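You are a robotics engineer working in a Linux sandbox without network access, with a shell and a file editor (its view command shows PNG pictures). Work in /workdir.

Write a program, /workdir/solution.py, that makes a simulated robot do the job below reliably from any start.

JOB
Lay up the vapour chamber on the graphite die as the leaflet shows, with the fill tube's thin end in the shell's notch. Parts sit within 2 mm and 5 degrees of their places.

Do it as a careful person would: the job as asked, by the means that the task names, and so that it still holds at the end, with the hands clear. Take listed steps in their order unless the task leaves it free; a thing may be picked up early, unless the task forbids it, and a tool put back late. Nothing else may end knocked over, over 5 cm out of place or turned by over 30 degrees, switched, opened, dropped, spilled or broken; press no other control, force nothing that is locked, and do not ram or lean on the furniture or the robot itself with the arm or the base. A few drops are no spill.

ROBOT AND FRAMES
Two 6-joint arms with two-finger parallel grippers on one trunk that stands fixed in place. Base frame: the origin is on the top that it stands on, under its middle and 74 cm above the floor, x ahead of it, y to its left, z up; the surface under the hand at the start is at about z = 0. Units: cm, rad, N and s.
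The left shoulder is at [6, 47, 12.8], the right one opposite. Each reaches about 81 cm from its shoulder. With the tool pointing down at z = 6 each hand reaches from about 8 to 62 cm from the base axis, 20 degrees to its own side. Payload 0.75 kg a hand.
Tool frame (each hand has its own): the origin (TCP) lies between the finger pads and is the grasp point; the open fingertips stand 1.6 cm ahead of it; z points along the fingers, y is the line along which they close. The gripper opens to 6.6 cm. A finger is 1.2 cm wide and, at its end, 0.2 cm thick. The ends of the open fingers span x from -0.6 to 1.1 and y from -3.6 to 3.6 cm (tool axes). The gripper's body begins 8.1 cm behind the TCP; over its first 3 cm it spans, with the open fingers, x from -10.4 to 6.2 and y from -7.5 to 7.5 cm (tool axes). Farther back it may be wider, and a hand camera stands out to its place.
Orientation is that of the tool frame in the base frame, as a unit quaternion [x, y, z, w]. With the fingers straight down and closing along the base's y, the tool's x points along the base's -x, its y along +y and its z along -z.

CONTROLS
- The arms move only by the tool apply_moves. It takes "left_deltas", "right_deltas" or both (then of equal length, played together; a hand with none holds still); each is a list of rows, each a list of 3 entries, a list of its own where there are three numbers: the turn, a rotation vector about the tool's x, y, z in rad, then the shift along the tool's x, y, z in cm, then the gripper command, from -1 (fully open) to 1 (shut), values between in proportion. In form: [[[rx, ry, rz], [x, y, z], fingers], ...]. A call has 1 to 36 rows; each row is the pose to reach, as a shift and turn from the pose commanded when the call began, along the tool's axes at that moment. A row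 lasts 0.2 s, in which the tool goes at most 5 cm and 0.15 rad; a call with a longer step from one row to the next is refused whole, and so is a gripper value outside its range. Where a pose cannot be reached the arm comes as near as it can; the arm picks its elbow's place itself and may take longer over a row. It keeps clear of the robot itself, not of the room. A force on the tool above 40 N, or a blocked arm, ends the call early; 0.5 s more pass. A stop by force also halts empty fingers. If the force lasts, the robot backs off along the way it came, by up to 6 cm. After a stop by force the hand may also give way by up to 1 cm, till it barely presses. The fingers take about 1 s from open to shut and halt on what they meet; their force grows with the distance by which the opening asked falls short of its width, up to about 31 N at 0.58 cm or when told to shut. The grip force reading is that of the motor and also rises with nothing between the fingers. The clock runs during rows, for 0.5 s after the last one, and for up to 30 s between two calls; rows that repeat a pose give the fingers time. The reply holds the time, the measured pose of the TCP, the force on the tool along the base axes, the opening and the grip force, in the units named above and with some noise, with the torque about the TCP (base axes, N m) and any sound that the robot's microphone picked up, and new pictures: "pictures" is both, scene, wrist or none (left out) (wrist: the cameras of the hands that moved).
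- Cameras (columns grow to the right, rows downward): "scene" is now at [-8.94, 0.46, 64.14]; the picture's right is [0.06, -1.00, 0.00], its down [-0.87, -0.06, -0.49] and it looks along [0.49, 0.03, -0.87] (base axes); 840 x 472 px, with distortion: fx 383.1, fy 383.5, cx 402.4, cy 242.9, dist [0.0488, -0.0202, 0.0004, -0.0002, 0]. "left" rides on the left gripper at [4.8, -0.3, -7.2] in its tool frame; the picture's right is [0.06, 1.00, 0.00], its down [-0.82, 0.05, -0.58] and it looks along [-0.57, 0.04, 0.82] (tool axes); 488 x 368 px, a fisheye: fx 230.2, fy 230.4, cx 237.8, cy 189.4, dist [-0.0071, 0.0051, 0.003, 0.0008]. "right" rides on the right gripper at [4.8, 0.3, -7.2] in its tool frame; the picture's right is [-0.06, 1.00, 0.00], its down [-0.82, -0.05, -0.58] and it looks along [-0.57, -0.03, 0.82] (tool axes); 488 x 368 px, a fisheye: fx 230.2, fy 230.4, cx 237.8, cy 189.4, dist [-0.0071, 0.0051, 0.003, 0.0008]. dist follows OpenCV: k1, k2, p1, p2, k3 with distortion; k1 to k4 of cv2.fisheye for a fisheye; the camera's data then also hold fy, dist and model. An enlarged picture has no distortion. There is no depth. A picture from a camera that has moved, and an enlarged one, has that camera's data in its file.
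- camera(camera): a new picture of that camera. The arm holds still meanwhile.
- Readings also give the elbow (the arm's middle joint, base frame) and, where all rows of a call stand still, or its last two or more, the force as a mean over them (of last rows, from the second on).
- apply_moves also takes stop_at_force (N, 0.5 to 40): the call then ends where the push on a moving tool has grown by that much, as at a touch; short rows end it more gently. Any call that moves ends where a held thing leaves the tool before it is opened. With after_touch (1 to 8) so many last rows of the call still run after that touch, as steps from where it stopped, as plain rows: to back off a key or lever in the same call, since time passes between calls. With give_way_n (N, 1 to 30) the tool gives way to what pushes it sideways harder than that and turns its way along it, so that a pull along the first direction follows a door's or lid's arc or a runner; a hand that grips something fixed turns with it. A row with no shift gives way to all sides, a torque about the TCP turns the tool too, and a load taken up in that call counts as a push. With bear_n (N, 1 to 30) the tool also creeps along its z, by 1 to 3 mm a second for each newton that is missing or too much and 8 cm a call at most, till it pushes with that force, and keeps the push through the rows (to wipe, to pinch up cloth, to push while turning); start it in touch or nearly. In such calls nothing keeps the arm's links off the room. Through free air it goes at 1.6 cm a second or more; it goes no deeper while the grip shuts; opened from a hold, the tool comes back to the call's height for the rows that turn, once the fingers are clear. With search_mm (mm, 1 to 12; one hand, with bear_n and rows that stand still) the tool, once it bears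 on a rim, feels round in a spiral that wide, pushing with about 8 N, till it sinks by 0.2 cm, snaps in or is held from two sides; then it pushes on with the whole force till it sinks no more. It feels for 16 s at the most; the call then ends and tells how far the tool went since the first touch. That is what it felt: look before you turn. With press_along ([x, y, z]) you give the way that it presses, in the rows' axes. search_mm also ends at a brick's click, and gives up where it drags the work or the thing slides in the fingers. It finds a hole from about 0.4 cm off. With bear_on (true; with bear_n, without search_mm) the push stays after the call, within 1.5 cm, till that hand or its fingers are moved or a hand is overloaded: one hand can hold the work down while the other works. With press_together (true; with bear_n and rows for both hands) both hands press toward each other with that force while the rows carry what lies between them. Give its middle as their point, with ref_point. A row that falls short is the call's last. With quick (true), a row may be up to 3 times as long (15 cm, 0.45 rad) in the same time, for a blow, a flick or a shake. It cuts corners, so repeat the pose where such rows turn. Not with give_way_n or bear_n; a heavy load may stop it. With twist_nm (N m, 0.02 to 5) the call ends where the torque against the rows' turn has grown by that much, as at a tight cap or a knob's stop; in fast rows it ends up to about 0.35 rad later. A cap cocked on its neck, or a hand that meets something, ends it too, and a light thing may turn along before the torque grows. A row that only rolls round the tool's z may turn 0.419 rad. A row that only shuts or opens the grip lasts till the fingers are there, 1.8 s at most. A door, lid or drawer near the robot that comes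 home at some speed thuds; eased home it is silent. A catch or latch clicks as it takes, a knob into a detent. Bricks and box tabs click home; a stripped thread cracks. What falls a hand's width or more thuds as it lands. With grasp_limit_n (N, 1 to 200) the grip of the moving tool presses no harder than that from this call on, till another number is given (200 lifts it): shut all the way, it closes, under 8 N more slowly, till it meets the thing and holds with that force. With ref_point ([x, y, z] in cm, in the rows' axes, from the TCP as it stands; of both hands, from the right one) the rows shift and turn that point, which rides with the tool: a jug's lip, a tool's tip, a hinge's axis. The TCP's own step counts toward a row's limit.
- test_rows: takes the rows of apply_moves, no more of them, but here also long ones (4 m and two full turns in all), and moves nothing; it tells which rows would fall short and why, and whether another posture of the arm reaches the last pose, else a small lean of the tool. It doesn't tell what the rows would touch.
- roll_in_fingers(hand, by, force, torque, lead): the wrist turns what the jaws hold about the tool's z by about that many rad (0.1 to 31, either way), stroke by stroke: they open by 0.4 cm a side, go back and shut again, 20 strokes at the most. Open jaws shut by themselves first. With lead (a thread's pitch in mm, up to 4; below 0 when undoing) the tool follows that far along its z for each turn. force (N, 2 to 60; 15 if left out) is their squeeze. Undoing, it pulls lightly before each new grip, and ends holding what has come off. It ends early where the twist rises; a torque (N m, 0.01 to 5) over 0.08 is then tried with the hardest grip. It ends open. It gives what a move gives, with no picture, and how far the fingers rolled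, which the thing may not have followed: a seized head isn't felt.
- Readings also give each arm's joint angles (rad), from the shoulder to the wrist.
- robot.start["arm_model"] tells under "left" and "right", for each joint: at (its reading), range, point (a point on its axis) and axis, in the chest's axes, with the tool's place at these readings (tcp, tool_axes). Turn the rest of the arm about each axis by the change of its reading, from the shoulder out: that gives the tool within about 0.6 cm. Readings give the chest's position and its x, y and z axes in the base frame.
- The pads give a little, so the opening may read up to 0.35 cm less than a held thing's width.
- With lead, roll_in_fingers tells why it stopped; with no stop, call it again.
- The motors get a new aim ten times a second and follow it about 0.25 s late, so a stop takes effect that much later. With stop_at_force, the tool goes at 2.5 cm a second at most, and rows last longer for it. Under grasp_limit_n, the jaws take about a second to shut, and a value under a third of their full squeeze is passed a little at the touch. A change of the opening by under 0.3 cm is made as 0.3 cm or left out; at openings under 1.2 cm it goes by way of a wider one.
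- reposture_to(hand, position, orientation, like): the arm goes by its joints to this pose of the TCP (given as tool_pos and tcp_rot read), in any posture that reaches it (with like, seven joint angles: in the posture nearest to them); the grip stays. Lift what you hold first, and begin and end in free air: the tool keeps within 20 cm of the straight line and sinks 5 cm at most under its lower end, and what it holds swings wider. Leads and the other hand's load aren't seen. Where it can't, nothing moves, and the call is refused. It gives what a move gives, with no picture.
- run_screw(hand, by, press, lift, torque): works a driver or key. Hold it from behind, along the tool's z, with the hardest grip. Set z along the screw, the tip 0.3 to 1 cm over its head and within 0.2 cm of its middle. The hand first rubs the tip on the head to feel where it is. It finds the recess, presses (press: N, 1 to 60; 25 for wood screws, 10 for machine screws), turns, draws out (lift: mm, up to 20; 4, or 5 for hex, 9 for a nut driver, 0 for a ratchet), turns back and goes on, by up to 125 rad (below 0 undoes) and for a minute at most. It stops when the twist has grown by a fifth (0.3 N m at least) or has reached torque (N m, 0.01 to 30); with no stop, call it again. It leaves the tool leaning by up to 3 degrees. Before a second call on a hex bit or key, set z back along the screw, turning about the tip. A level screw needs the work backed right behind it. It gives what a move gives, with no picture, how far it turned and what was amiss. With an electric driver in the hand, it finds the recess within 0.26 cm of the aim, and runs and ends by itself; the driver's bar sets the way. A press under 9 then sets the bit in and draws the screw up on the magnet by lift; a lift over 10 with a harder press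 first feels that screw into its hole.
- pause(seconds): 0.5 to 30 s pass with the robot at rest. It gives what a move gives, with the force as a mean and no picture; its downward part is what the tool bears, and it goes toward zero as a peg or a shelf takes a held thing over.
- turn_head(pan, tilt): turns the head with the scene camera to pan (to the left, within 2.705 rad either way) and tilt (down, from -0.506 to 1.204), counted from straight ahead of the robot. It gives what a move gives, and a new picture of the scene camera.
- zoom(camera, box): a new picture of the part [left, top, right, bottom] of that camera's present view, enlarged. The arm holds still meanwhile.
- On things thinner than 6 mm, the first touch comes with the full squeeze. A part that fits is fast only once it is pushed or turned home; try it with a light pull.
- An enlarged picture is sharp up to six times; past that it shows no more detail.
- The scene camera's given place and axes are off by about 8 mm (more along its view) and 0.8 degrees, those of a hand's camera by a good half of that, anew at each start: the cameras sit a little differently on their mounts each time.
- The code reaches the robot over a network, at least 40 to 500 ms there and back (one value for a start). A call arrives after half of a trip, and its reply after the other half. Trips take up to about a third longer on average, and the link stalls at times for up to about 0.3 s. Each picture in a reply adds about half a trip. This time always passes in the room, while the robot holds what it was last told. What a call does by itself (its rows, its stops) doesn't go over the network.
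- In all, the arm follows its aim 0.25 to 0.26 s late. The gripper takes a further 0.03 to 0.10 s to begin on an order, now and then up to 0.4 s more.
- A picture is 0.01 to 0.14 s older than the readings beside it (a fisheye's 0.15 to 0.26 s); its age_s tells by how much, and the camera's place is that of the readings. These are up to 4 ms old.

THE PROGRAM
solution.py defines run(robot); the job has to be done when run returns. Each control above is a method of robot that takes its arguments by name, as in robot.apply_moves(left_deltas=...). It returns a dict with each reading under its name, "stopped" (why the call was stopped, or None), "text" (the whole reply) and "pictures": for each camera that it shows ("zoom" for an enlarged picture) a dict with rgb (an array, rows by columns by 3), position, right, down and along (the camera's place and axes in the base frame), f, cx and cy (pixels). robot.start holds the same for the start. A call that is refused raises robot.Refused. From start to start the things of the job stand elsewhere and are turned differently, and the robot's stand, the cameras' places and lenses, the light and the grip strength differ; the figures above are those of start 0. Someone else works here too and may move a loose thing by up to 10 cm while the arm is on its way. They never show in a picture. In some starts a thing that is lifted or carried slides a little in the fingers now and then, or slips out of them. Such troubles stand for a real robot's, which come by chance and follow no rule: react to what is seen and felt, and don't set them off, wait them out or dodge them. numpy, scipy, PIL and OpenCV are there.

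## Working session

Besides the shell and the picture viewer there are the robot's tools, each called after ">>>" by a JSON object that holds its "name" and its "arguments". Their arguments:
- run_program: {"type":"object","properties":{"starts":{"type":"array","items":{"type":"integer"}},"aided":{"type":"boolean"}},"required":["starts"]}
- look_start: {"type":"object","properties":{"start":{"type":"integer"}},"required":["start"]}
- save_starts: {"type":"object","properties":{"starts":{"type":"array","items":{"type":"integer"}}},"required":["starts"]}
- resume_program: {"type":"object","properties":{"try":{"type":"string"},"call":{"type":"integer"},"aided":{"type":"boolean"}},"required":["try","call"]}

Start 0 reads:
clock: 0.0
left_tool_pos: [34.01, 9.21, 23.5]
left_tcp_rot: [0.003, 1.0, 0.009, -0.008]
left_wrist_force: [0.5, -1.3, 0.8]
left_wrist_torque: [0.01, 0.04, 0.0]
left_gripper_width: 6.6
left_gripper_force: 0.0
left_joint angles: [0.932, 0.438, 0.0, 0.93, 0.002, 1.798, 0.925]
left_elbow: [16.81, 32.39, 37.41]
right_tool_pos: [31.38, -16.14, 23.67]
right_tcp_rot: [-0.003, 1.0, -0.008, -0.007]
right_wrist_force: [0.8, 0.7, 0.1]
right_wrist_torque: [-0.01, 0.03, 0.0]
right_gripper_width: 6.6
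right_gripper_force: 0.0
right_joint angles: [0.883, 0.152, 0.0, 1.349, 0.0, 1.662, 0.876]
right_elbow: [12.6, -38.89, 41.49]
chest position: [0.0, -0.01, 12.8]
chest axes: [[1.0, 0.0, 0.0], [0.0, 1.0, 0.0], [0.0, 0.0, 1.0]]
head pan, tilt: [0.065, 1.063]
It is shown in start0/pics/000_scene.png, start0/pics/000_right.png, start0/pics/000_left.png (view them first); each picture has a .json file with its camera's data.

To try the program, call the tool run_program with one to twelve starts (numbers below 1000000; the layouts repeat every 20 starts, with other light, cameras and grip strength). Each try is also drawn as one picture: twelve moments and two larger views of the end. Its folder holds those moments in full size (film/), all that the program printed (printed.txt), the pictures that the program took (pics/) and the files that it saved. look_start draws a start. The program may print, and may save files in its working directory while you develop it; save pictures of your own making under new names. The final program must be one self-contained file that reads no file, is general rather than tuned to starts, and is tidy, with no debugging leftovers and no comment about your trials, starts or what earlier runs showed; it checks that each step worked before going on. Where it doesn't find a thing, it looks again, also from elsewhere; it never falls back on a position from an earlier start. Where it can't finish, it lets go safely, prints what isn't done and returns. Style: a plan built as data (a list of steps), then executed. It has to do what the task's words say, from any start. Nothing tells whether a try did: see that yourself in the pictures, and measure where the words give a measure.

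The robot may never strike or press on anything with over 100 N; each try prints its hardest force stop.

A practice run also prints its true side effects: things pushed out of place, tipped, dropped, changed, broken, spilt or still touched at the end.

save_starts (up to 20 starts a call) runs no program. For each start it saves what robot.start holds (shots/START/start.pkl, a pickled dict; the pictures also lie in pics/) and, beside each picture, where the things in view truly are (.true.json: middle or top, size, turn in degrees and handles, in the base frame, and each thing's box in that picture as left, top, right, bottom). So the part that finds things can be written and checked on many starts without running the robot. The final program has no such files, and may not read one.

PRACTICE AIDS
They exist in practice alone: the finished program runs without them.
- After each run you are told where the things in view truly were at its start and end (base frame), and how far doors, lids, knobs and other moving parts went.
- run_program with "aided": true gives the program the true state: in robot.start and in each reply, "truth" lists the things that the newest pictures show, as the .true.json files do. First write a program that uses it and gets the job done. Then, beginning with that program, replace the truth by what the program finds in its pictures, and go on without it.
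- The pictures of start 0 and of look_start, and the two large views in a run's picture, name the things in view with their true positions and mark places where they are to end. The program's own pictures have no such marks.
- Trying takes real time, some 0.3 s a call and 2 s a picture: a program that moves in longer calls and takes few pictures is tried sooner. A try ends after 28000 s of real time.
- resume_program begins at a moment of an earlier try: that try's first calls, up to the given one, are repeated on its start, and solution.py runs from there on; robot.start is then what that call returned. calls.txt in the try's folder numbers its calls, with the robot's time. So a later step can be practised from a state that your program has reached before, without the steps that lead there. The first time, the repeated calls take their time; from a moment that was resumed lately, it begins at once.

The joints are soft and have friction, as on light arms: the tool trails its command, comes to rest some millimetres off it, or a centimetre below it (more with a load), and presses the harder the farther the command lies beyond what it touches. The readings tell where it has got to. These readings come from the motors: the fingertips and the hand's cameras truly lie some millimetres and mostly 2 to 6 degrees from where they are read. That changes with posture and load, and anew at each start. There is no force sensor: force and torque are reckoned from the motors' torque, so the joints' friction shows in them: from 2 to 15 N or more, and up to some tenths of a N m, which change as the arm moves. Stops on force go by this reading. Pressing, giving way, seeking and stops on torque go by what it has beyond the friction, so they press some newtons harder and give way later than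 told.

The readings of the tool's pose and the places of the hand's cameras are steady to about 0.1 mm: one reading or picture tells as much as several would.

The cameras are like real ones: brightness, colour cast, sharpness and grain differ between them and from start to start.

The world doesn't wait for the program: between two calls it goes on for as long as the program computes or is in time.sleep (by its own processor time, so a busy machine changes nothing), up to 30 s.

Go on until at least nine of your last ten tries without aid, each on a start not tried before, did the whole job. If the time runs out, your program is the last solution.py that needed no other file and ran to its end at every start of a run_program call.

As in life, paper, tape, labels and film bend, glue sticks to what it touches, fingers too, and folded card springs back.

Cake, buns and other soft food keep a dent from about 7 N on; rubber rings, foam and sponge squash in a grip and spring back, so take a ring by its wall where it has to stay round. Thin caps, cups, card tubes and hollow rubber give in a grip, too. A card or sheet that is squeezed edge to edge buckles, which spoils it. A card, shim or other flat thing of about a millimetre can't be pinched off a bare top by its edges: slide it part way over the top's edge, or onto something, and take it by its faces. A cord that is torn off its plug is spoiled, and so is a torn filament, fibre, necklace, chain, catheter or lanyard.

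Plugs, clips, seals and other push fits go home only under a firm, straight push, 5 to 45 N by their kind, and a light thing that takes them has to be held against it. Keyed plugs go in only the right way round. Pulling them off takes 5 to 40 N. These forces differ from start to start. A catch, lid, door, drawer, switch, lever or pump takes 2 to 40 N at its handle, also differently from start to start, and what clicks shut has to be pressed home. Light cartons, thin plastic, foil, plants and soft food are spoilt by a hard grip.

```bash
cd /workdir; ls -laR . | head -60; cat start0/pics/*.json; nproc; python3 -V; python3 -c "import cv2, scipy, numpy; print(cv2.__version__, scipy.__version__, numpy.__version__)"
```

```text
.:
total 16
drwxr-xr-x  4 agent agent 4096 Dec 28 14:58 .
drwxr-xr-x 22 root  root  4096 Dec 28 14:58 ..
drwxr-xr-x  2 agent agent 4096 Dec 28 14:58 pics
drwxr-xr-x  3 agent agent 4096 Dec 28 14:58 start0

./pics:
total 8
drwxr-xr-x 2 agent agent 4096 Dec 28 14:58 .
drwxr-xr-x 4 agent agent 4096 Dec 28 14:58 ..

./start0:
total 12
drwxr-xr-x 3 agent agent 4096 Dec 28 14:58 .
drwxr-xr-x 4 agent agent 4096 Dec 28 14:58 ..
drwxr-xr-x 2 agent agent 4096 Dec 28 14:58 pics

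./start0/pics:
total 1000
drwxr-xr-x 2 agent agent   4096 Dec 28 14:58 .
drwxr-xr-x 3 agent agent   4096 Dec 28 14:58 ..
-rw-r--r-- 1 agent agent    269 Jan  1  1970 000_left.json
-rw-r--r-- 1 agent agent 241502 Jan  1  1970 000_left.png
-rw-r--r-- 1 agent agent    272 Jan  1  1970 000_right.json
-rw-r--r-- 1 agent agent 277888 Jan  1  1970 000_right.png
-rw-r--r-- 1 agent agent    273 Jan  1  1970 000_scene.json
-rw-r--r-- 1 agent agent 479808 Jan  1  1970 000_scene.png
{"position": [29.39, 8.81, 30.72], "right": [-0.0533, 0.9984, 0.0187], "down": [0.8263, 0.0336, 0.5622], "along": [0.5607, 0.0454, -0.8267], "f": 230.2, "cx": 237.8, "cy": 189.4, "fy": 230.4, "dist": [-0.0071, 0.0051, 0.003, 0.0008], "model": "fisheye", "age_s": 0.168}{"position": [26.82, -15.91, 30.97], "right": [0.0538, 0.9984, -0.0175], "down": [0.825, -0.0346, 0.5641], "along": [0.5626, -0.0449, -0.8256], "f": 230.2, "cx": 237.8, "cy": 189.4, "fy": 230.4, "dist": [-0.0071, 0.0051, 0.003, 0.0008], "model": "fisheye", "age_s": 0.258}{"position": [-8.94, 0.46, 64.14], "right": [0.0648, -0.9979, 0.0], "down": [-0.8717, -0.0566, -0.4868], "along": [0.4858, 0.0316, -0.8735], "f": 383.1, "cx": 402.4, "cy": 242.9, "fy": 383.5, "dist": [0.0488, -0.0202, 0.0004, -0.0002, 0], "model": "radial", "age_s": 0.046}2
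Python 3.13.15
4.12.0 1.16.1 2.3.5
```

View /workdir/start0/pics/000_scene.png

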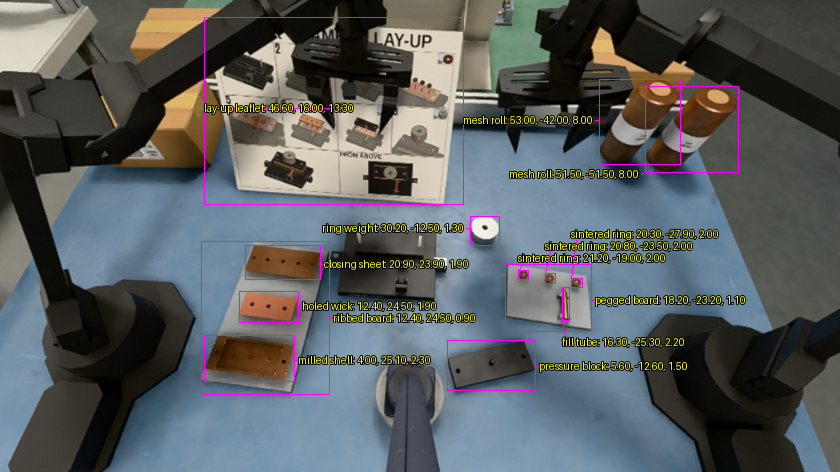

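View /workdir/start0/pics/000_right.png

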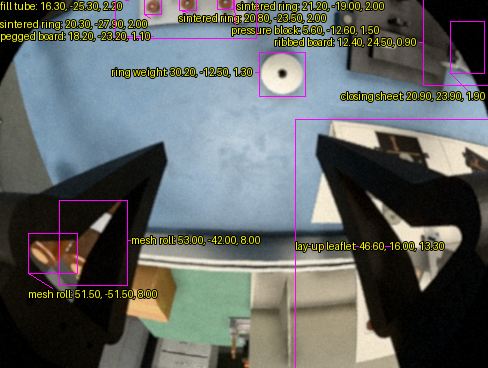

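View /workdir/start0/pics/000_left.png

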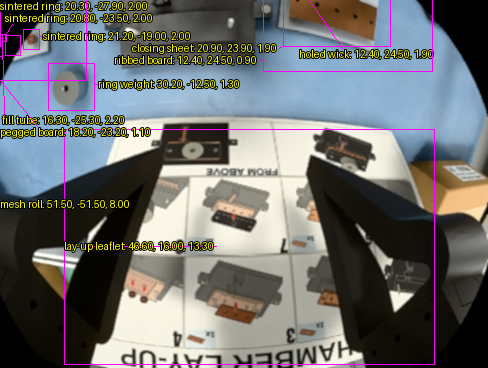

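>>> {"name": "save_starts", "arguments": {"starts": [0,1,2,3,4,5,6,7,8,9,10,11,12,13,14,15,16,17,18,19]}}

```text
shots/0: start.pkl, pics/000_scene.true.json, pics/000_right.true.json, pics/000_left.true.json
shots/1: start.pkl, pics/000_scene.true.json, pics/000_right.true.json, pics/000_left.true.json
shots/2: start.pkl, pics/000_scene.true.json, pics/000_right.true.json, pics/000_left.true.json
shots/3: start.pkl, pics/000_scene.true.json, pics/000_right.true.json, pics/000_left.true.json
shots/4: start.pkl, pics/000_scene.true.json, pics/000_right.true.json, pics/000_left.true.json
shots/5: start.pkl, pics/000_scene.true.json, pics/000_right.true.json, pics/000_left.true.json
shots/6: start.pkl, pics/000_scene.true.json, pics/000_right.true.json, pics/000_left.true.json
shots/7: start.pkl, pics/000_scene.true.json, pics/000_right.true.json, pics/000_left.true.json
shots/8: start.pkl, pics/000_scene.true.json, pics/000_right.true.json, pics/000_left.true.json
shots/9: start.pkl, pics/000_scene.true.json, pics/000_right.true.json, pics/000_left.true.json
shots/10: start.pkl, pics/000_scene.true.json, pics/000_right.true.json, pics/000_left.true.json
shots/11: start.pkl, pics/000_scene.true.json, pics/000_right.true.json, pics/000_left.true.json
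shots/12: start.pkl, pics/000_scene.true.json, pics/000_right.true.json, pics/000_left.true.json
shots/13: start.pkl, pics/000_scene.true.json, pics/000_right.true.json, pics/000_left.true.json
shots/14: start.pkl, pics/000_scene.true.json, pics/000_right.true.json, pics/000_left.true.json
shots/15: start.pkl, pics/000_scene.true.json, pics/000_right.true.json, pics/000_left.true.json
shots/16: start.pkl, pics/000_scene.true.json, pics/000_right.true.json, pics/000_left.true.json
shots/17: start.pkl, pics/000_scene.true.json, pics/000_right.true.json, pics/000_left.true.json
shots/18: start.pkl, pics/000_scene.true.json, pics/000_right.true.json, pics/000_left.true.json
shots/19: start.pkl, pics/000_scene.true.json, pics/000_right.true.json, pics/000_left.true.json
```

```bash
cd /workdir; cat > solution.py <<'EOF'
import numpy as np
def run(robot):
    print({k:v for k,v in robot.start.items() if k not in ('pictures',)})
    r=robot.apply_moves(left_deltas=[[[0,0,0],[i*1.0,i*2.5,-0.5*i],-1] for i in range(1,11)], right_deltas=[[[0,0,0],[i*1.0,-i*2.0,-0.5*i],-1] for i in range(1,11)],pictures='scene')
    print(r['text'])
    r=robot.zoom(camera='scene',box=[200,10,470,210])
    print(r['text'], r['pictures']['zoom']['rgb'].shape,{k:v for k,v in r['pictures']['zoom'].items() if k!='rgb'})
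    for b in ([200,20,340,110],[330,20,470,110],[210,90,350,160],[330,90,470,160],[230,140,350,205],[330,140,450,205],[320,215,460,315],[195,235,335,400],[495,255,605,335],[440,330,540,395]):
        r=robot.zoom(camera='scene',box=b)
        print(r['pictures']['zoom']['rgb'].shape,{k:v for k,v in r['pictures']['zoom'].items() if k!='rgb'})
EOF
```

```text
(no output)
```

>>> {"name": "run_program", "arguments": {"starts": [0], "aided": true}}

```text
start 0: the program ran to its end; ended at 4 s after 12 calls; force stops 0; side effects: none; picture: runs/002_start0/film.png
truly, at the start (base frame, cm): milled shell middle [4.0, 25.1, 2.3], turned -94.0 degrees; holed wick middle [12.4, 24.5, 1.9], turned -94.0 degrees; sintered ring middle [21.2, -19.0, 2.0], turned -95.0 degrees; sintered ring middle [20.8, -23.5, 2.0], turned -95.0 degrees; sintered ring middle [20.3, -27.9, 2.0], turned -95.0 degrees; fill tube middle [16.3, -25.3, 2.2], turned -95.0 degrees; closing sheet middle [20.9, 23.9, 1.9], turned -94.0 degrees; pressure block middle [5.6, -12.6, 1.5], turned 106.0 degrees; ring weight middle [30.2, -12.5, 1.3], turned -46.0 degrees; lay-up leaflet middle [46.6, 16.0, 13.3], turned -91.0 degrees; pegged board middle [18.2, -23.2, 1.1], turned -95.0 degrees; ribbed board middle [12.4, 24.5, 0.9], turned -94.0 degrees; mesh roll middle [53.0, -42.0, 8.0], turned -80.0 degrees; mesh roll middle [51.5, -51.5, 8.0], turned -105.0 degrees
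truly, at the end (base frame, cm): milled shell middle [4.0, 25.1, 2.3], turned -94.0 degrees; holed wick middle [12.4, 24.5, 1.9], turned -94.0 degrees; sintered ring middle [21.2, -19.0, 2.0], turned -95.0 degrees; sintered ring middle [20.8, -23.5, 2.0], turned -95.0 degrees; sintered ring middle [20.3, -27.9, 2.0], turned -95.0 degrees; fill tube middle [16.3, -25.3, 2.2], turned -95.0 degrees; closing sheet middle [20.9, 23.9, 1.9], turned -94.0 degrees; pressure block middle [5.6, -12.6, 1.5], turned 106.0 degrees; ring weight middle [30.2, -12.5, 1.3], turned -46.0 degrees; pegged board middle [18.2, -23.2, 1.1], turned -95.0 degrees; ribbed board middle [12.4, 24.5, 0.9], turned -94.0 degrees; lay-up leaflet middle [46.6, 16.0, 13.3], turned -91.0 degrees; mesh roll middle [53.0, -42.0, 8.0], turned -80.0 degrees; mesh roll middle [51.5, -51.5, 8.0], turned -105.0 degrees; shell carton middle [49.5, 55.0, 5.5], turned -86.0 degrees
9.6, 'cy': 552.8, 'age_s': 0.05}
(475, 840, 3) {'position': array([-8.95,  0.46, 64.14]), 'right': array([ 0.0648, -0.9979,  0.    ]), 'down': array([-0.8717, -0.0566, -0.4868]), 'along': array([ 0.4858,  0.0316, -0.8735]), 'f': 2047.8, 'cx': 1116.7, 'cy': 1173.5, 'age_s': 0.034}
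(475, 840, 3) {'position': array([-8.95,  0.46, 64.14]), 'right': array([ 0.0648, -0.9979,  0.    ]), 'down': array([-0.8717, -0.0566, -0.4868]), 'along': array([ 0.4858,  0.0316, -0.8735]), 'f': 2066.9, 'cx': 432.7, 'cy': 1185.7, 'age_s': 0.038}
(475, 840, 3) {'position': array([-8.95,  0.46, 64.14]), 'right': array([ 0.0648, -0.9979,  0.    ]), 'down': array([-0.8717, -0.0566, -0.4868]), 'along': array([ 0.4858,  0.0316, -0.8735]), 'f': 2332.2, 'cx': 1156.4, 'cy': 947.5, 'age_s': 0.032}
(475, 840, 3) {'position': array([-8.95,  0.46, 64.14]), 'right': array([ 0.0648, -0.9979,  0.    ]), 'down': array([-0.8717, -0.0566, -0.4868]), 'along': array([ 0.4858,  0.0316, -0.8735]), 'f': 2306.2, 'cx': 434.2, 'cy': 942.3, 'age_s': 0.026}
(475, 840, 3) {'position': array([-8.94,  0.46, 64.14]), 'right': array([ 0.0648, -0.9979,  0.    ]), 'down': array([-0.8717, -0.0566, -0.4868]), 'along': array([ 0.4858,  0.0316, -0.8735]), 'f': 2713.9, 'cx': 1209.4, 'cy': 732.6, 'age_s': 0.043}
(475, 840, 3) {'position': array([-8.94,  0.46, 64.14]), 'right': array([ 0.0648, -0.9979,  0.    ]), 'down': array([-0.8717, -0.0566, -0.4868]), 'along': array([ 0.4858,  0.0316, -0.8735]), 'f': 2686.1, 'cx': 506.3, 'cy': 728.6, 'age_s': 0.037}
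(475, 840, 3) {'position': array([-8.94,  0.46, 64.14]), 'right': array([ 0.0648, -0.9979,  0.    ]), 'down': array([-0.8717, -0.0566, -0.4868]), 'along': array([ 0.4858,  0.0316, -0.8735]), 'f': 1822.5, 'cx': 478.5, 'cy': 132.4, 'age_s': 0.021}
(475, 840, 3) {'position': array([-8.94,  0.46, 64.14]), 'right': array([ 0.0648, -0.9979,  0.    ]), 'down': array([-0.8717, -0.0566, -0.4868]), 'along': array([ 0.4858,  0.0316, -0.8735]), 'f': 1112.7, 'cx': 814.3, 'cy': 22.7, 'age_s': 0.025}
(475, 840, 3) {'position': array([-8.94,  0.46, 64.14]), 'right': array([ 0.0648, -0.9979,  0.    ]), 'down': array([-0.8717, -0.0566, -0.4868]), 'along': array([ 0.4858,  0.0316, -0.8735]), 'f': 2283.8, 'cx': -451.8, 'cy': -70.9, 'age_s': 0.019}
(475, 840, 3) {'position': array([-8.94,  0.46, 64.14]), 'right': array([ 0.0648, -0.9979,  0.    ]), 'down': array([-0.8717, -0.0566, -0.4868]), 'along': array([ 0.4858,  0.0316, -0.8735]), 'f': 2820.7, 'cx': -220.1, 'cy': -635.5, 'age_s': 0.036}
```

```bash
cd /workdir; ls -R runs/002_start0; cat runs/002_start0/printed.txt | head -c 9000; cat runs/002_start0/calls.txt; cat shots/0/pics/000_scene.true.json
```

```text
runs/002_start0:
calls.txt
film
film.png
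pics
printed.txt
solution.py

runs/002_start0/film:
00_0s.png
01_0s.png
02_0s.png
03_3s.png
04_3s.png
05_3s.png
06_3s.png
07_3s.png
08_3s.png
09_4s.png
10_4s.png
11_4s.png

runs/002_start0/pics:
000_left.json
000_left.png
000_right.json
000_right.png
000_scene.json
000_scene.png
001_scene.json
001_scene.png
002_zoom.json
002_zoom.png
003_zoom.json
003_zoom.png
004_zoom.json
004_zoom.png
005_zoom.json
005_zoom.png
006_zoom.json
006_zoom.png
007_zoom.json
007_zoom.png
008_zoom.json
008_zoom.png
009_zoom.json
009_zoom.png
010_zoom.json
010_zoom.png
011_zoom.json
011_zoom.png
012_zoom.json
012_zoom.png
{'stopped': None, 'text': 'clock: 0.0\nleft_tool_pos: [34.01, 9.21, 23.5]\nleft_tcp_rot: [0.003, 1.0, 0.009, -0.008]\nleft_wrist_force: [0.5, -1.3, 0.8]\nleft_wrist_torque: [0.01, 0.04, 0.0]\nleft_gripper_width: 6.6\nleft_gripper_force: 0.0\nleft_joint angles: [0.932, 0.438, 0.0, 0.93, 0.002, 1.798, 0.925]\nleft_elbow: [16.81, 32.39, 37.41]\nright_tool_pos: [31.38, -16.14, 23.67]\nright_tcp_rot: [-0.003, 1.0, -0.008, -0.007]\nright_wrist_force: [0.8, 0.7, 0.1]\nright_wrist_torque: [-0.01, 0.03, 0.0]\nright_gripper_width: 6.6\nright_gripper_force: 0.0\nright_joint angles: [0.883, 0.152, 0.0, 1.349, 0.0, 1.662, 0.876]\nright_elbow: [12.6, -38.89, 41.49]\nchest position: [0.0, -0.01, 12.8]\nchest axes: [[1.0, 0.0, 0.0], [0.0, 1.0, 0.0], [0.0, 0.0, 1.0]]\nhead pan, tilt: [0.065, 1.063]', 'clock': 0.0, 'left_tool_pos': [34.01, 9.21, 23.5], 'left_tcp_rot': [0.003, 1.0, 0.009, -0.008], 'left_wrist_force': [0.5, -1.3, 0.8], 'left_wrist_torque': [0.01, 0.04, 0.0], 'left_gripper_width': 6.6, 'left_gripper_force': 0.0, 'left_joint angles': [0.932, 0.438, 0.0, 0.93, 0.002, 1.798, 0.925], 'left_elbow': [16.81, 32.39, 37.41], 'right_tool_pos': [31.38, -16.14, 23.67], 'right_tcp_rot': [-0.003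, 1.0, -0.008, -0.007], 'right_wrist_force': [0.8, 0.7, 0.1], 'right_wrist_torque': [-0.01, 0.03, 0.0], 'right_gripper_width': 6.6, 'right_gripper_force': 0.0, 'right_joint angles': [0.883, 0.152, 0.0, 1.349, 0.0, 1.662, 0.876], 'right_elbow': [12.6, -38.89, 41.49], 'chest position': [0.0, -0.01, 12.8], 'chest axes': [[1.0, 0.0, 0.0], [0.0, 1.0, 0.0], [0.0, 0.0, 1.0]], 'head pan, tilt': [0.065, 1.063], 'truth': [{'name': 'milled shell', 'centre': [4.0, 25.1, 2.3], 'size': [12.4, 5.2, 1.0], 'yaw': -94.0, 'tilt': 0, 'foot_top_z': [1.8, 2.8]}, {'name': 'holed wick', 'centre': [12.4, 24.5, 1.9], 'size': [8.9, 4.0, 0.2], 'yaw': -94.0, 'tilt': 0, 'foot_top_z': [1.8, 2.0]}, {'name': 'sintered ring', 'centre': [21.2, -19.0, 2.0], 'size': [1.6, 1.6, 0.4], 'yaw': -95.0, 'tilt': 0, 'foot_top_z': [1.8, 2.2]}, {'name': 'sintered ring', 'centre': [20.8, -23.5, 2.0], 'size': [1.6, 1.6, 0.4], 'yaw': -95.0, 'tilt': 0, 'foot_top_z': [1.8, 2.2]}, {'name': 'sintered ring', 'centre': [20.3, -27.9, 2.0], 'size': [1.6, 1.6, 0.4], 'yaw': -95.0, 'tilt': 0, 'foot_top_z': [1.8, 2.2]}, {'name': 'fill tube', 'centre': [16.3, -25.3, 2.2], 'size': [0.8, 5.7, 0.8], 'yaw': -95.0, 'tilt': 0, 'foot_top_z': [1.8, 2.6]}, {'name': 'closing sheet', 'centre': [20.9, 23.9, 1.9], 'size': [12.4, 5.2, 0.2], 'yaw': -94.0, 'tilt': 0, 'foot_top_z': [1.8, 2.1]}, {'name': 'pressure block', 'centre': [5.6, -12.6, 1.5], 'size': [12.8, 4.6, 3.0], 'yaw': 106.0, 'tilt': 0, 'foot_top_z': [0.0, 3.0]}, {'name': 'ring weight', 'centre': [30.2, -12.5, 1.3], 'size': [5.0, 5.0, 2.6], 'yaw': -46.0, 'tilt': 0, 'foot_top_z': [0.0, 2.6]}, {'name': 'lay-up leaflet', 'centre': [46.6, 16.0, 13.3], 'size': [42.0, 19.3, 26.5], 'yaw': -91.0, 'tilt': 0, 'foot_top_z': [0.0, 26.5]}, {'name': 'pegged board', 'centre': [18.2, -23.2, 1.1], 'size':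 [14.0, 10.0, 2.2], 'yaw': -95.0, 'tilt': 0, 'foot_top_z': [0.0, 2.2]}, {'name': 'ribbed board', 'centre': [12.4, 24.5, 0.9], 'size': [14.4, 25.0, 1.8], 'yaw': -94.0, 'tilt': 0, 'foot_top_z': [0.0, 1.8]}, {'name': 'mesh roll', 'centre': [53.0, -42.0, 8.0], 'size': [6.9, 6.9, 16.0], 'yaw': -80.0, 'tilt': 0, 'foot_top_z': [0.0, 16.0]}, {'name': 'mesh roll', 'centre': [51.5, -51.5, 8.0], 'size': [6.9, 6.9, 16.0], 'yaw': -105.0, 'tilt': 0, 'foot_top_z': [0.0, 16.0]}], 'arm_model': {'left': {'at': [0.93235, 0.43808, 0.0, 0.93044, 0.00209, 1.79717, 0.92572], 'range': [[-3.05433, 3.05433], [-1.81514, 1.22173], [0.0, 0.0], [0.03491, 3.10669], [-3.05433, 3.05433], [-1.8326, 2.19911], [-3.05433, 3.05433]], 'point': [[6.0, 47.0, -4.8], [6.0, 47.0, 0.0], [6.0, 47.0, 0.0], [16.8, 32.45, 24.64], [28.47, 16.72, 28.66], [34.31, 8.85, 30.67], [34.14, 9.04, 20.2]], 'axis': [[0.0, 0.0, -1.0], [0.8031, 0.5959, 0.0], [0.0, 0.0, 0.0], [0.8031, 0.5959, 0.0], [-0.5837, 0.7867, -0.2009], [0.8033, 0.5955, -0.0021], [0.0161, -0.0181, 0.9997]], 'slides': [False, False, False, False, False, False, False], 'tcp': [34.0, 9.21, 10.7], 'tool_axes': [[-0.9999, 0.0062, 0.0154], [0.0065, 0.9998, 0.018], [-0.0153, 0.0181, -0.9997]]}, 'right': {'at': [0.88279, 0.15272, 0.0, 1.34844, 0.00035, 1.66225, 0.87616], 'range': [[-3.05433, 3.05433], [-1.81514, 1.22173], [0.0, 0.0], [0.03491, 3.10669], [-3.05433, 3.05433], [-1.8326, 2.19911], [-3.05433, 3.05433]], 'point': [[6.0, -47.0, -4.8], [6.0, -47.0, 0.0], [6.0, -47.0, 0.0], [12.63, -38.93, 28.75], [25.3, -23.52, 30.14], [31.64, -15.81, 30.84], [31.49, -15.98, 20.37]], 'axis': [[0.0, 0.0, 1.0], [-0.7725, 0.635, 0.0], [0.0, 0.0, 0.0], [-0.7725, 0.635, 0.0], [0.6335, 0.7706, 0.0696], [-0.7725, 0.635, 0.0004], [-0.014, -0.0165, -0.9998]], 'slides': [False, False, False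, False, False, False, False], 'tcp': [31.37, -16.14, 10.87], 'tool_axes': [[-0.9999, -0.0057, 0.0133], [-0.0059, 0.9998, -0.0165], [-0.0133, -0.0165, -0.9998]]}}}
clock: 2.6
left_tool_pos: [24.24, 34.12, 29.15]
left_tcp_rot: [0.003, 1.0, 0.002, -0.004]
left_wrist_force: [4.5, -4.1, 5.1]
left_wrist_torque: [-0.02, -0.14, 0.14]
left_gripper_width: 6.6
left_gripper_force: 0.1
left_joint angles: [0.614, -0.421, 0.0, 1.773, 0.002, 1.798, 0.607]
left_elbow: [0.39, 50.88, 42.6]
right_tool_pos: [21.55, -35.97, 29.23]
right_tcp_rot: [-0.004, 1.0, -0.002, -0.003]
right_wrist_force: [2.2, 4.9, 5.0]
right_wrist_torque: [0.07, -0.04, -0.13]
right_gripper_width: 6.6
right_gripper_force: 0.1
right_joint angles: [0.618, -0.524, 0.0, 1.843, 0.0, 1.827, 0.611]
right_elbow: [-2.01, -52.7, 41.79]
left joints allow a turn about the tool's z of: [3.665, -2.443]
right joints allow a turn about the tool's z of: [2.443, -3.665]
chest position: [0.0, -0.01, 12.8]
chest axes: [[1.0, 0.0, 0.0], [0.0, 1.0, 0.0], [0.0, 0.0, 1.0]]
head pan, tilt: [0.065, 1.063]
2.41 times; it has an f, cx and cy of its own (475, 840, 3) {'position': array([-8.95,  0.46, 64.14]), 'right': array([ 0.0648, -0.9979,  0.    ]), 'down': array([-0.8717, -0.0566, -0.4868]), 'along': array([ 0.4858,  0.0316, -0.8735]), 'f': 924.2, 'cx': 579.6, 'cy': 552.8, 'age_s': 0.05}
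(475, 840, 3) {'position': array([-8.95,  0.46, 64.14]), 'right': array([ 0.0648, -0.9979,  0.    ]), 'down': array([-0.8717, -0.0566, -0.4868]), 'along': array([ 0.4858,  0.0316, -0.8735]), 'f': 2047.8, 'cx': 1116.7, 'cy': 1173.5, 'age_s': 0.034}
(475, 840, 3) {'position': array([-8.95,  0.46, 64.14]), 'right': array([ 0.0648, -0.9979,  0.    ]), 'down': array([-0.8717, -0.0566, -0.4868]), 'along': array([ 0.4858,  0.0316, -0.8735]), 'f': 2066.9, 'cx': 432.7, 'cy': 1185.7, 'age_s': 0.038}
(475, 840, 3) {'position': array([-8.95,  0.46, 64.14]), 'right': array([ 0.0648, -0.9979,  0.    ]), 'down': array([-0.8717, -0.0566, -0.4868]), 'along': array([ 0.4858,  0.0316, -0.8735]), 'f': 2332.2, 'cx': 1156.4, 'cy': 947.5, 'age_s': 0.032}
(475, 840, 3) {'position': array([-8.95,  0.46, 64.14]), 'right': array([ 0.0648, -0.9979,  0.    ]), 'down': array([-0.8717, -0.0566, -0.4868]), 'along': array([ 0.4858,  0.0316, -0.8735]), 'f': 2306.2, 'cx': 434.2, 'cy': 942.3, 'age_s': 0.026}
(475, 840, 3) {'position': array([-8.94,  0.46, 64.14]), 'right': array([ 0.0648, -0.9979,  0.    ]), 'down': array([-0.8717, -0.0566, -0.4868]), 'along': array([ 0.4858,  0.0316, -0.8735]), 'f': 2713.9, 'cx': 1209.4, 'cy': 732.6, 'age_s': 0.043}
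(475, 840, 3) {'position': array([-8.94,  0.46, 64.14]), 'right': array([ 0.0648, -0.9979,  0.    ]), 'down': array([-0.8717, -0.0566, -0.4868]), 'along': array([ 0.4858,  0.0316, -0.8735]), 'f': 2686.1, 'cx': 506.3, 'cy': 728.6, 'age_s': 0.037}
(475, 840, 3) {'position': array([-8.94,  0.46, 64.14]), 'right': array([ 0.0648, -0.9979,  0.    ]), 'down': array([-0.8717, -0.0566, -0.4868]), 'along': array([ 0.4858,  0.0316, -0.8735]), 'f': 1822.5, 'cx': 478.5, 'cy': 132.4, 'age_s': 0.021}
(475, 840, 3) {'position': array([-8.94,  0.46, 64.14]), 'right': array([ 0.0648, -0.9979,  0.    ]), 'down': array([-0.8717, -0.0566, -0.4868]), 'along': array([ 0.4858,  0.0316, -0.8735]), 'f': 1112.7, 'cx': 814.3, 'cy': 22.7, 'age_s': 0.025}
(475, 840, 3) {'position': array([-8.94,  0.46, 64.14]), 'right': array([ 0.0648, -0.9979,  0.    ]), 'down': array([-0.8717, -0.0566, -0.4868]), 'along': array([ 0.4858,  0.0316, -0.8735]), 'f': 2283.8, 'cx': -451.8, 'cy': -70.9, 'age_s': 0.019}
(475, 840, 3) {'position': array([-8.94,  0.46, 64.14]), 'right': array([ 0.0648, -0.9979,  0.    ]), 'down': array([-0.8717, -0.0566, -0.4868]), 'along': array([ 0.4858,  0.0316, -0.8735]), 'f': 2820.7, 'cx': -220.1, 'cy': -635.5, 'age_s': 0.036}
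1 2.6 s apply_moves
2 2.8 s zoom
3 2.9 s zoom
4 3.1 s zoom
5 3.2 s zoom
6 3.4 s zoom
7 3.5 s zoom
8 3.7 s zoom
9 3.9 s zoom
10 4.0 s zoom
11 4.2 s zoom
12 4.3 s zoom
{"time_s": 0.0, "things": [{"name": "milled shell", "centre": [4.0, 25.1, 2.3], "size": [12.4, 5.2, 1.0], "yaw": -94.0, "tilt": 0, "foot_top_z": [1.8, 2.8], "box": [204, 335, 294, 381]}, {"name": "holed wick", "centre": [12.4, 24.5, 1.9], "size": [8.9, 4.0, 0.2], "yaw": -94.0, "tilt": 0, "foot_top_z": [1.8, 2.0], "box": [239, 291, 298, 322]}, {"name": "sintered ring", "centre": [21.2, -19.0, 2.0], "size": [1.6, 1.6, 0.4], "yaw": -95.0, "tilt": 0, "foot_top_z": [1.8, 2.2], "box": [518, 270, 528, 279]}, {"name": "sintered ring", "centre": [20.8, -23.5, 2.0], "size": [1.6, 1.6, 0.4], "yaw": -95.0, "tilt": 0, "foot_top_z": [1.8, 2.2], "box": [545, 273, 555, 283]}, {"name": "sintered ring", "centre": [20.3, -27.9, 2.0], "size": [1.6, 1.6, 0.4], "yaw": -95.0, "tilt": 0, "foot_top_z": [1.8, 2.2], "box": [571, 278, 582, 287]}, {"name": "fill tube", "centre": [16.3, -25.3, 2.2], "size": [0.8, 5.7, 0.8], "yaw": -95.0, "tilt": 0, "foot_top_z": [1.8, 2.6], "box": [562, 287, 569, 320]}, {"name": "closing sheet", "centre": [20.9, 23.9, 1.9], "size": [12.4, 5.2, 0.2], "yaw": -94.0, "tilt": 0, "foot_top_z": [1.8, 2.1], "box": [245, 245, 320, 279]}, {"name": "pressure block", "centre": [5.6, -12.6, 1.5], "size": [12.8, 4.6, 3.0], "yaw": 106.0, "tilt": 0, "foot_top_z": [0.0, 3.0], "box": [447, 340, 535, 390]}, {"name": "ring weight", "centre": [30.2, -12.5, 1.3], "size": [5.0, 5.0, 2.6], "yaw": -46.0, "tilt": 0, "foot_top_z": [0.0, 2.6], "box": [470, 216, 499, 245]}, {"name": "lay-up leaflet", "centre": [46.6, 16.0, 13.3], "size": [42.0, 19.3, 26.5], "yaw": -91.0, "tilt": 0, "foot_top_z": [0.0, 26.5], "box": [204, 17, 463, 204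]}, {"name": "pegged board", "centre": [18.2, -23.2, 1.1], "size": [14.0, 10.0, 2.2], "yaw": -95.0, "tilt": 0, "foot_top_z": [0.0, 2.2], "box": [505, 264, 591, 331]}, {"name": "ribbed board", "centre": [12.4, 24.5, 0.9], "size": [14.4, 25.0, 1.8], "yaw": -94.0, "tilt": 0, "foot_top_z": [0.0, 1.8], "box": [201, 241, 329, 394]}, {"name": "mesh roll", "centre": [53.0, -42.0, 8.0], "size": [6.9, 6.9, 16.0], "yaw": -80.0, "tilt": 0, "foot_top_z": [0.0, 16.0], "box": [599, 79, 680, 164]}, {"name": "mesh roll", "centre": [51.5, -51.5, 8.0], "size": [6.9, 6.9, 16.0], "yaw": -105.0, "tilt": 0, "foot_top_z": [0.0, 16.0], "box": [645, 86, 738, 172]}]}
```

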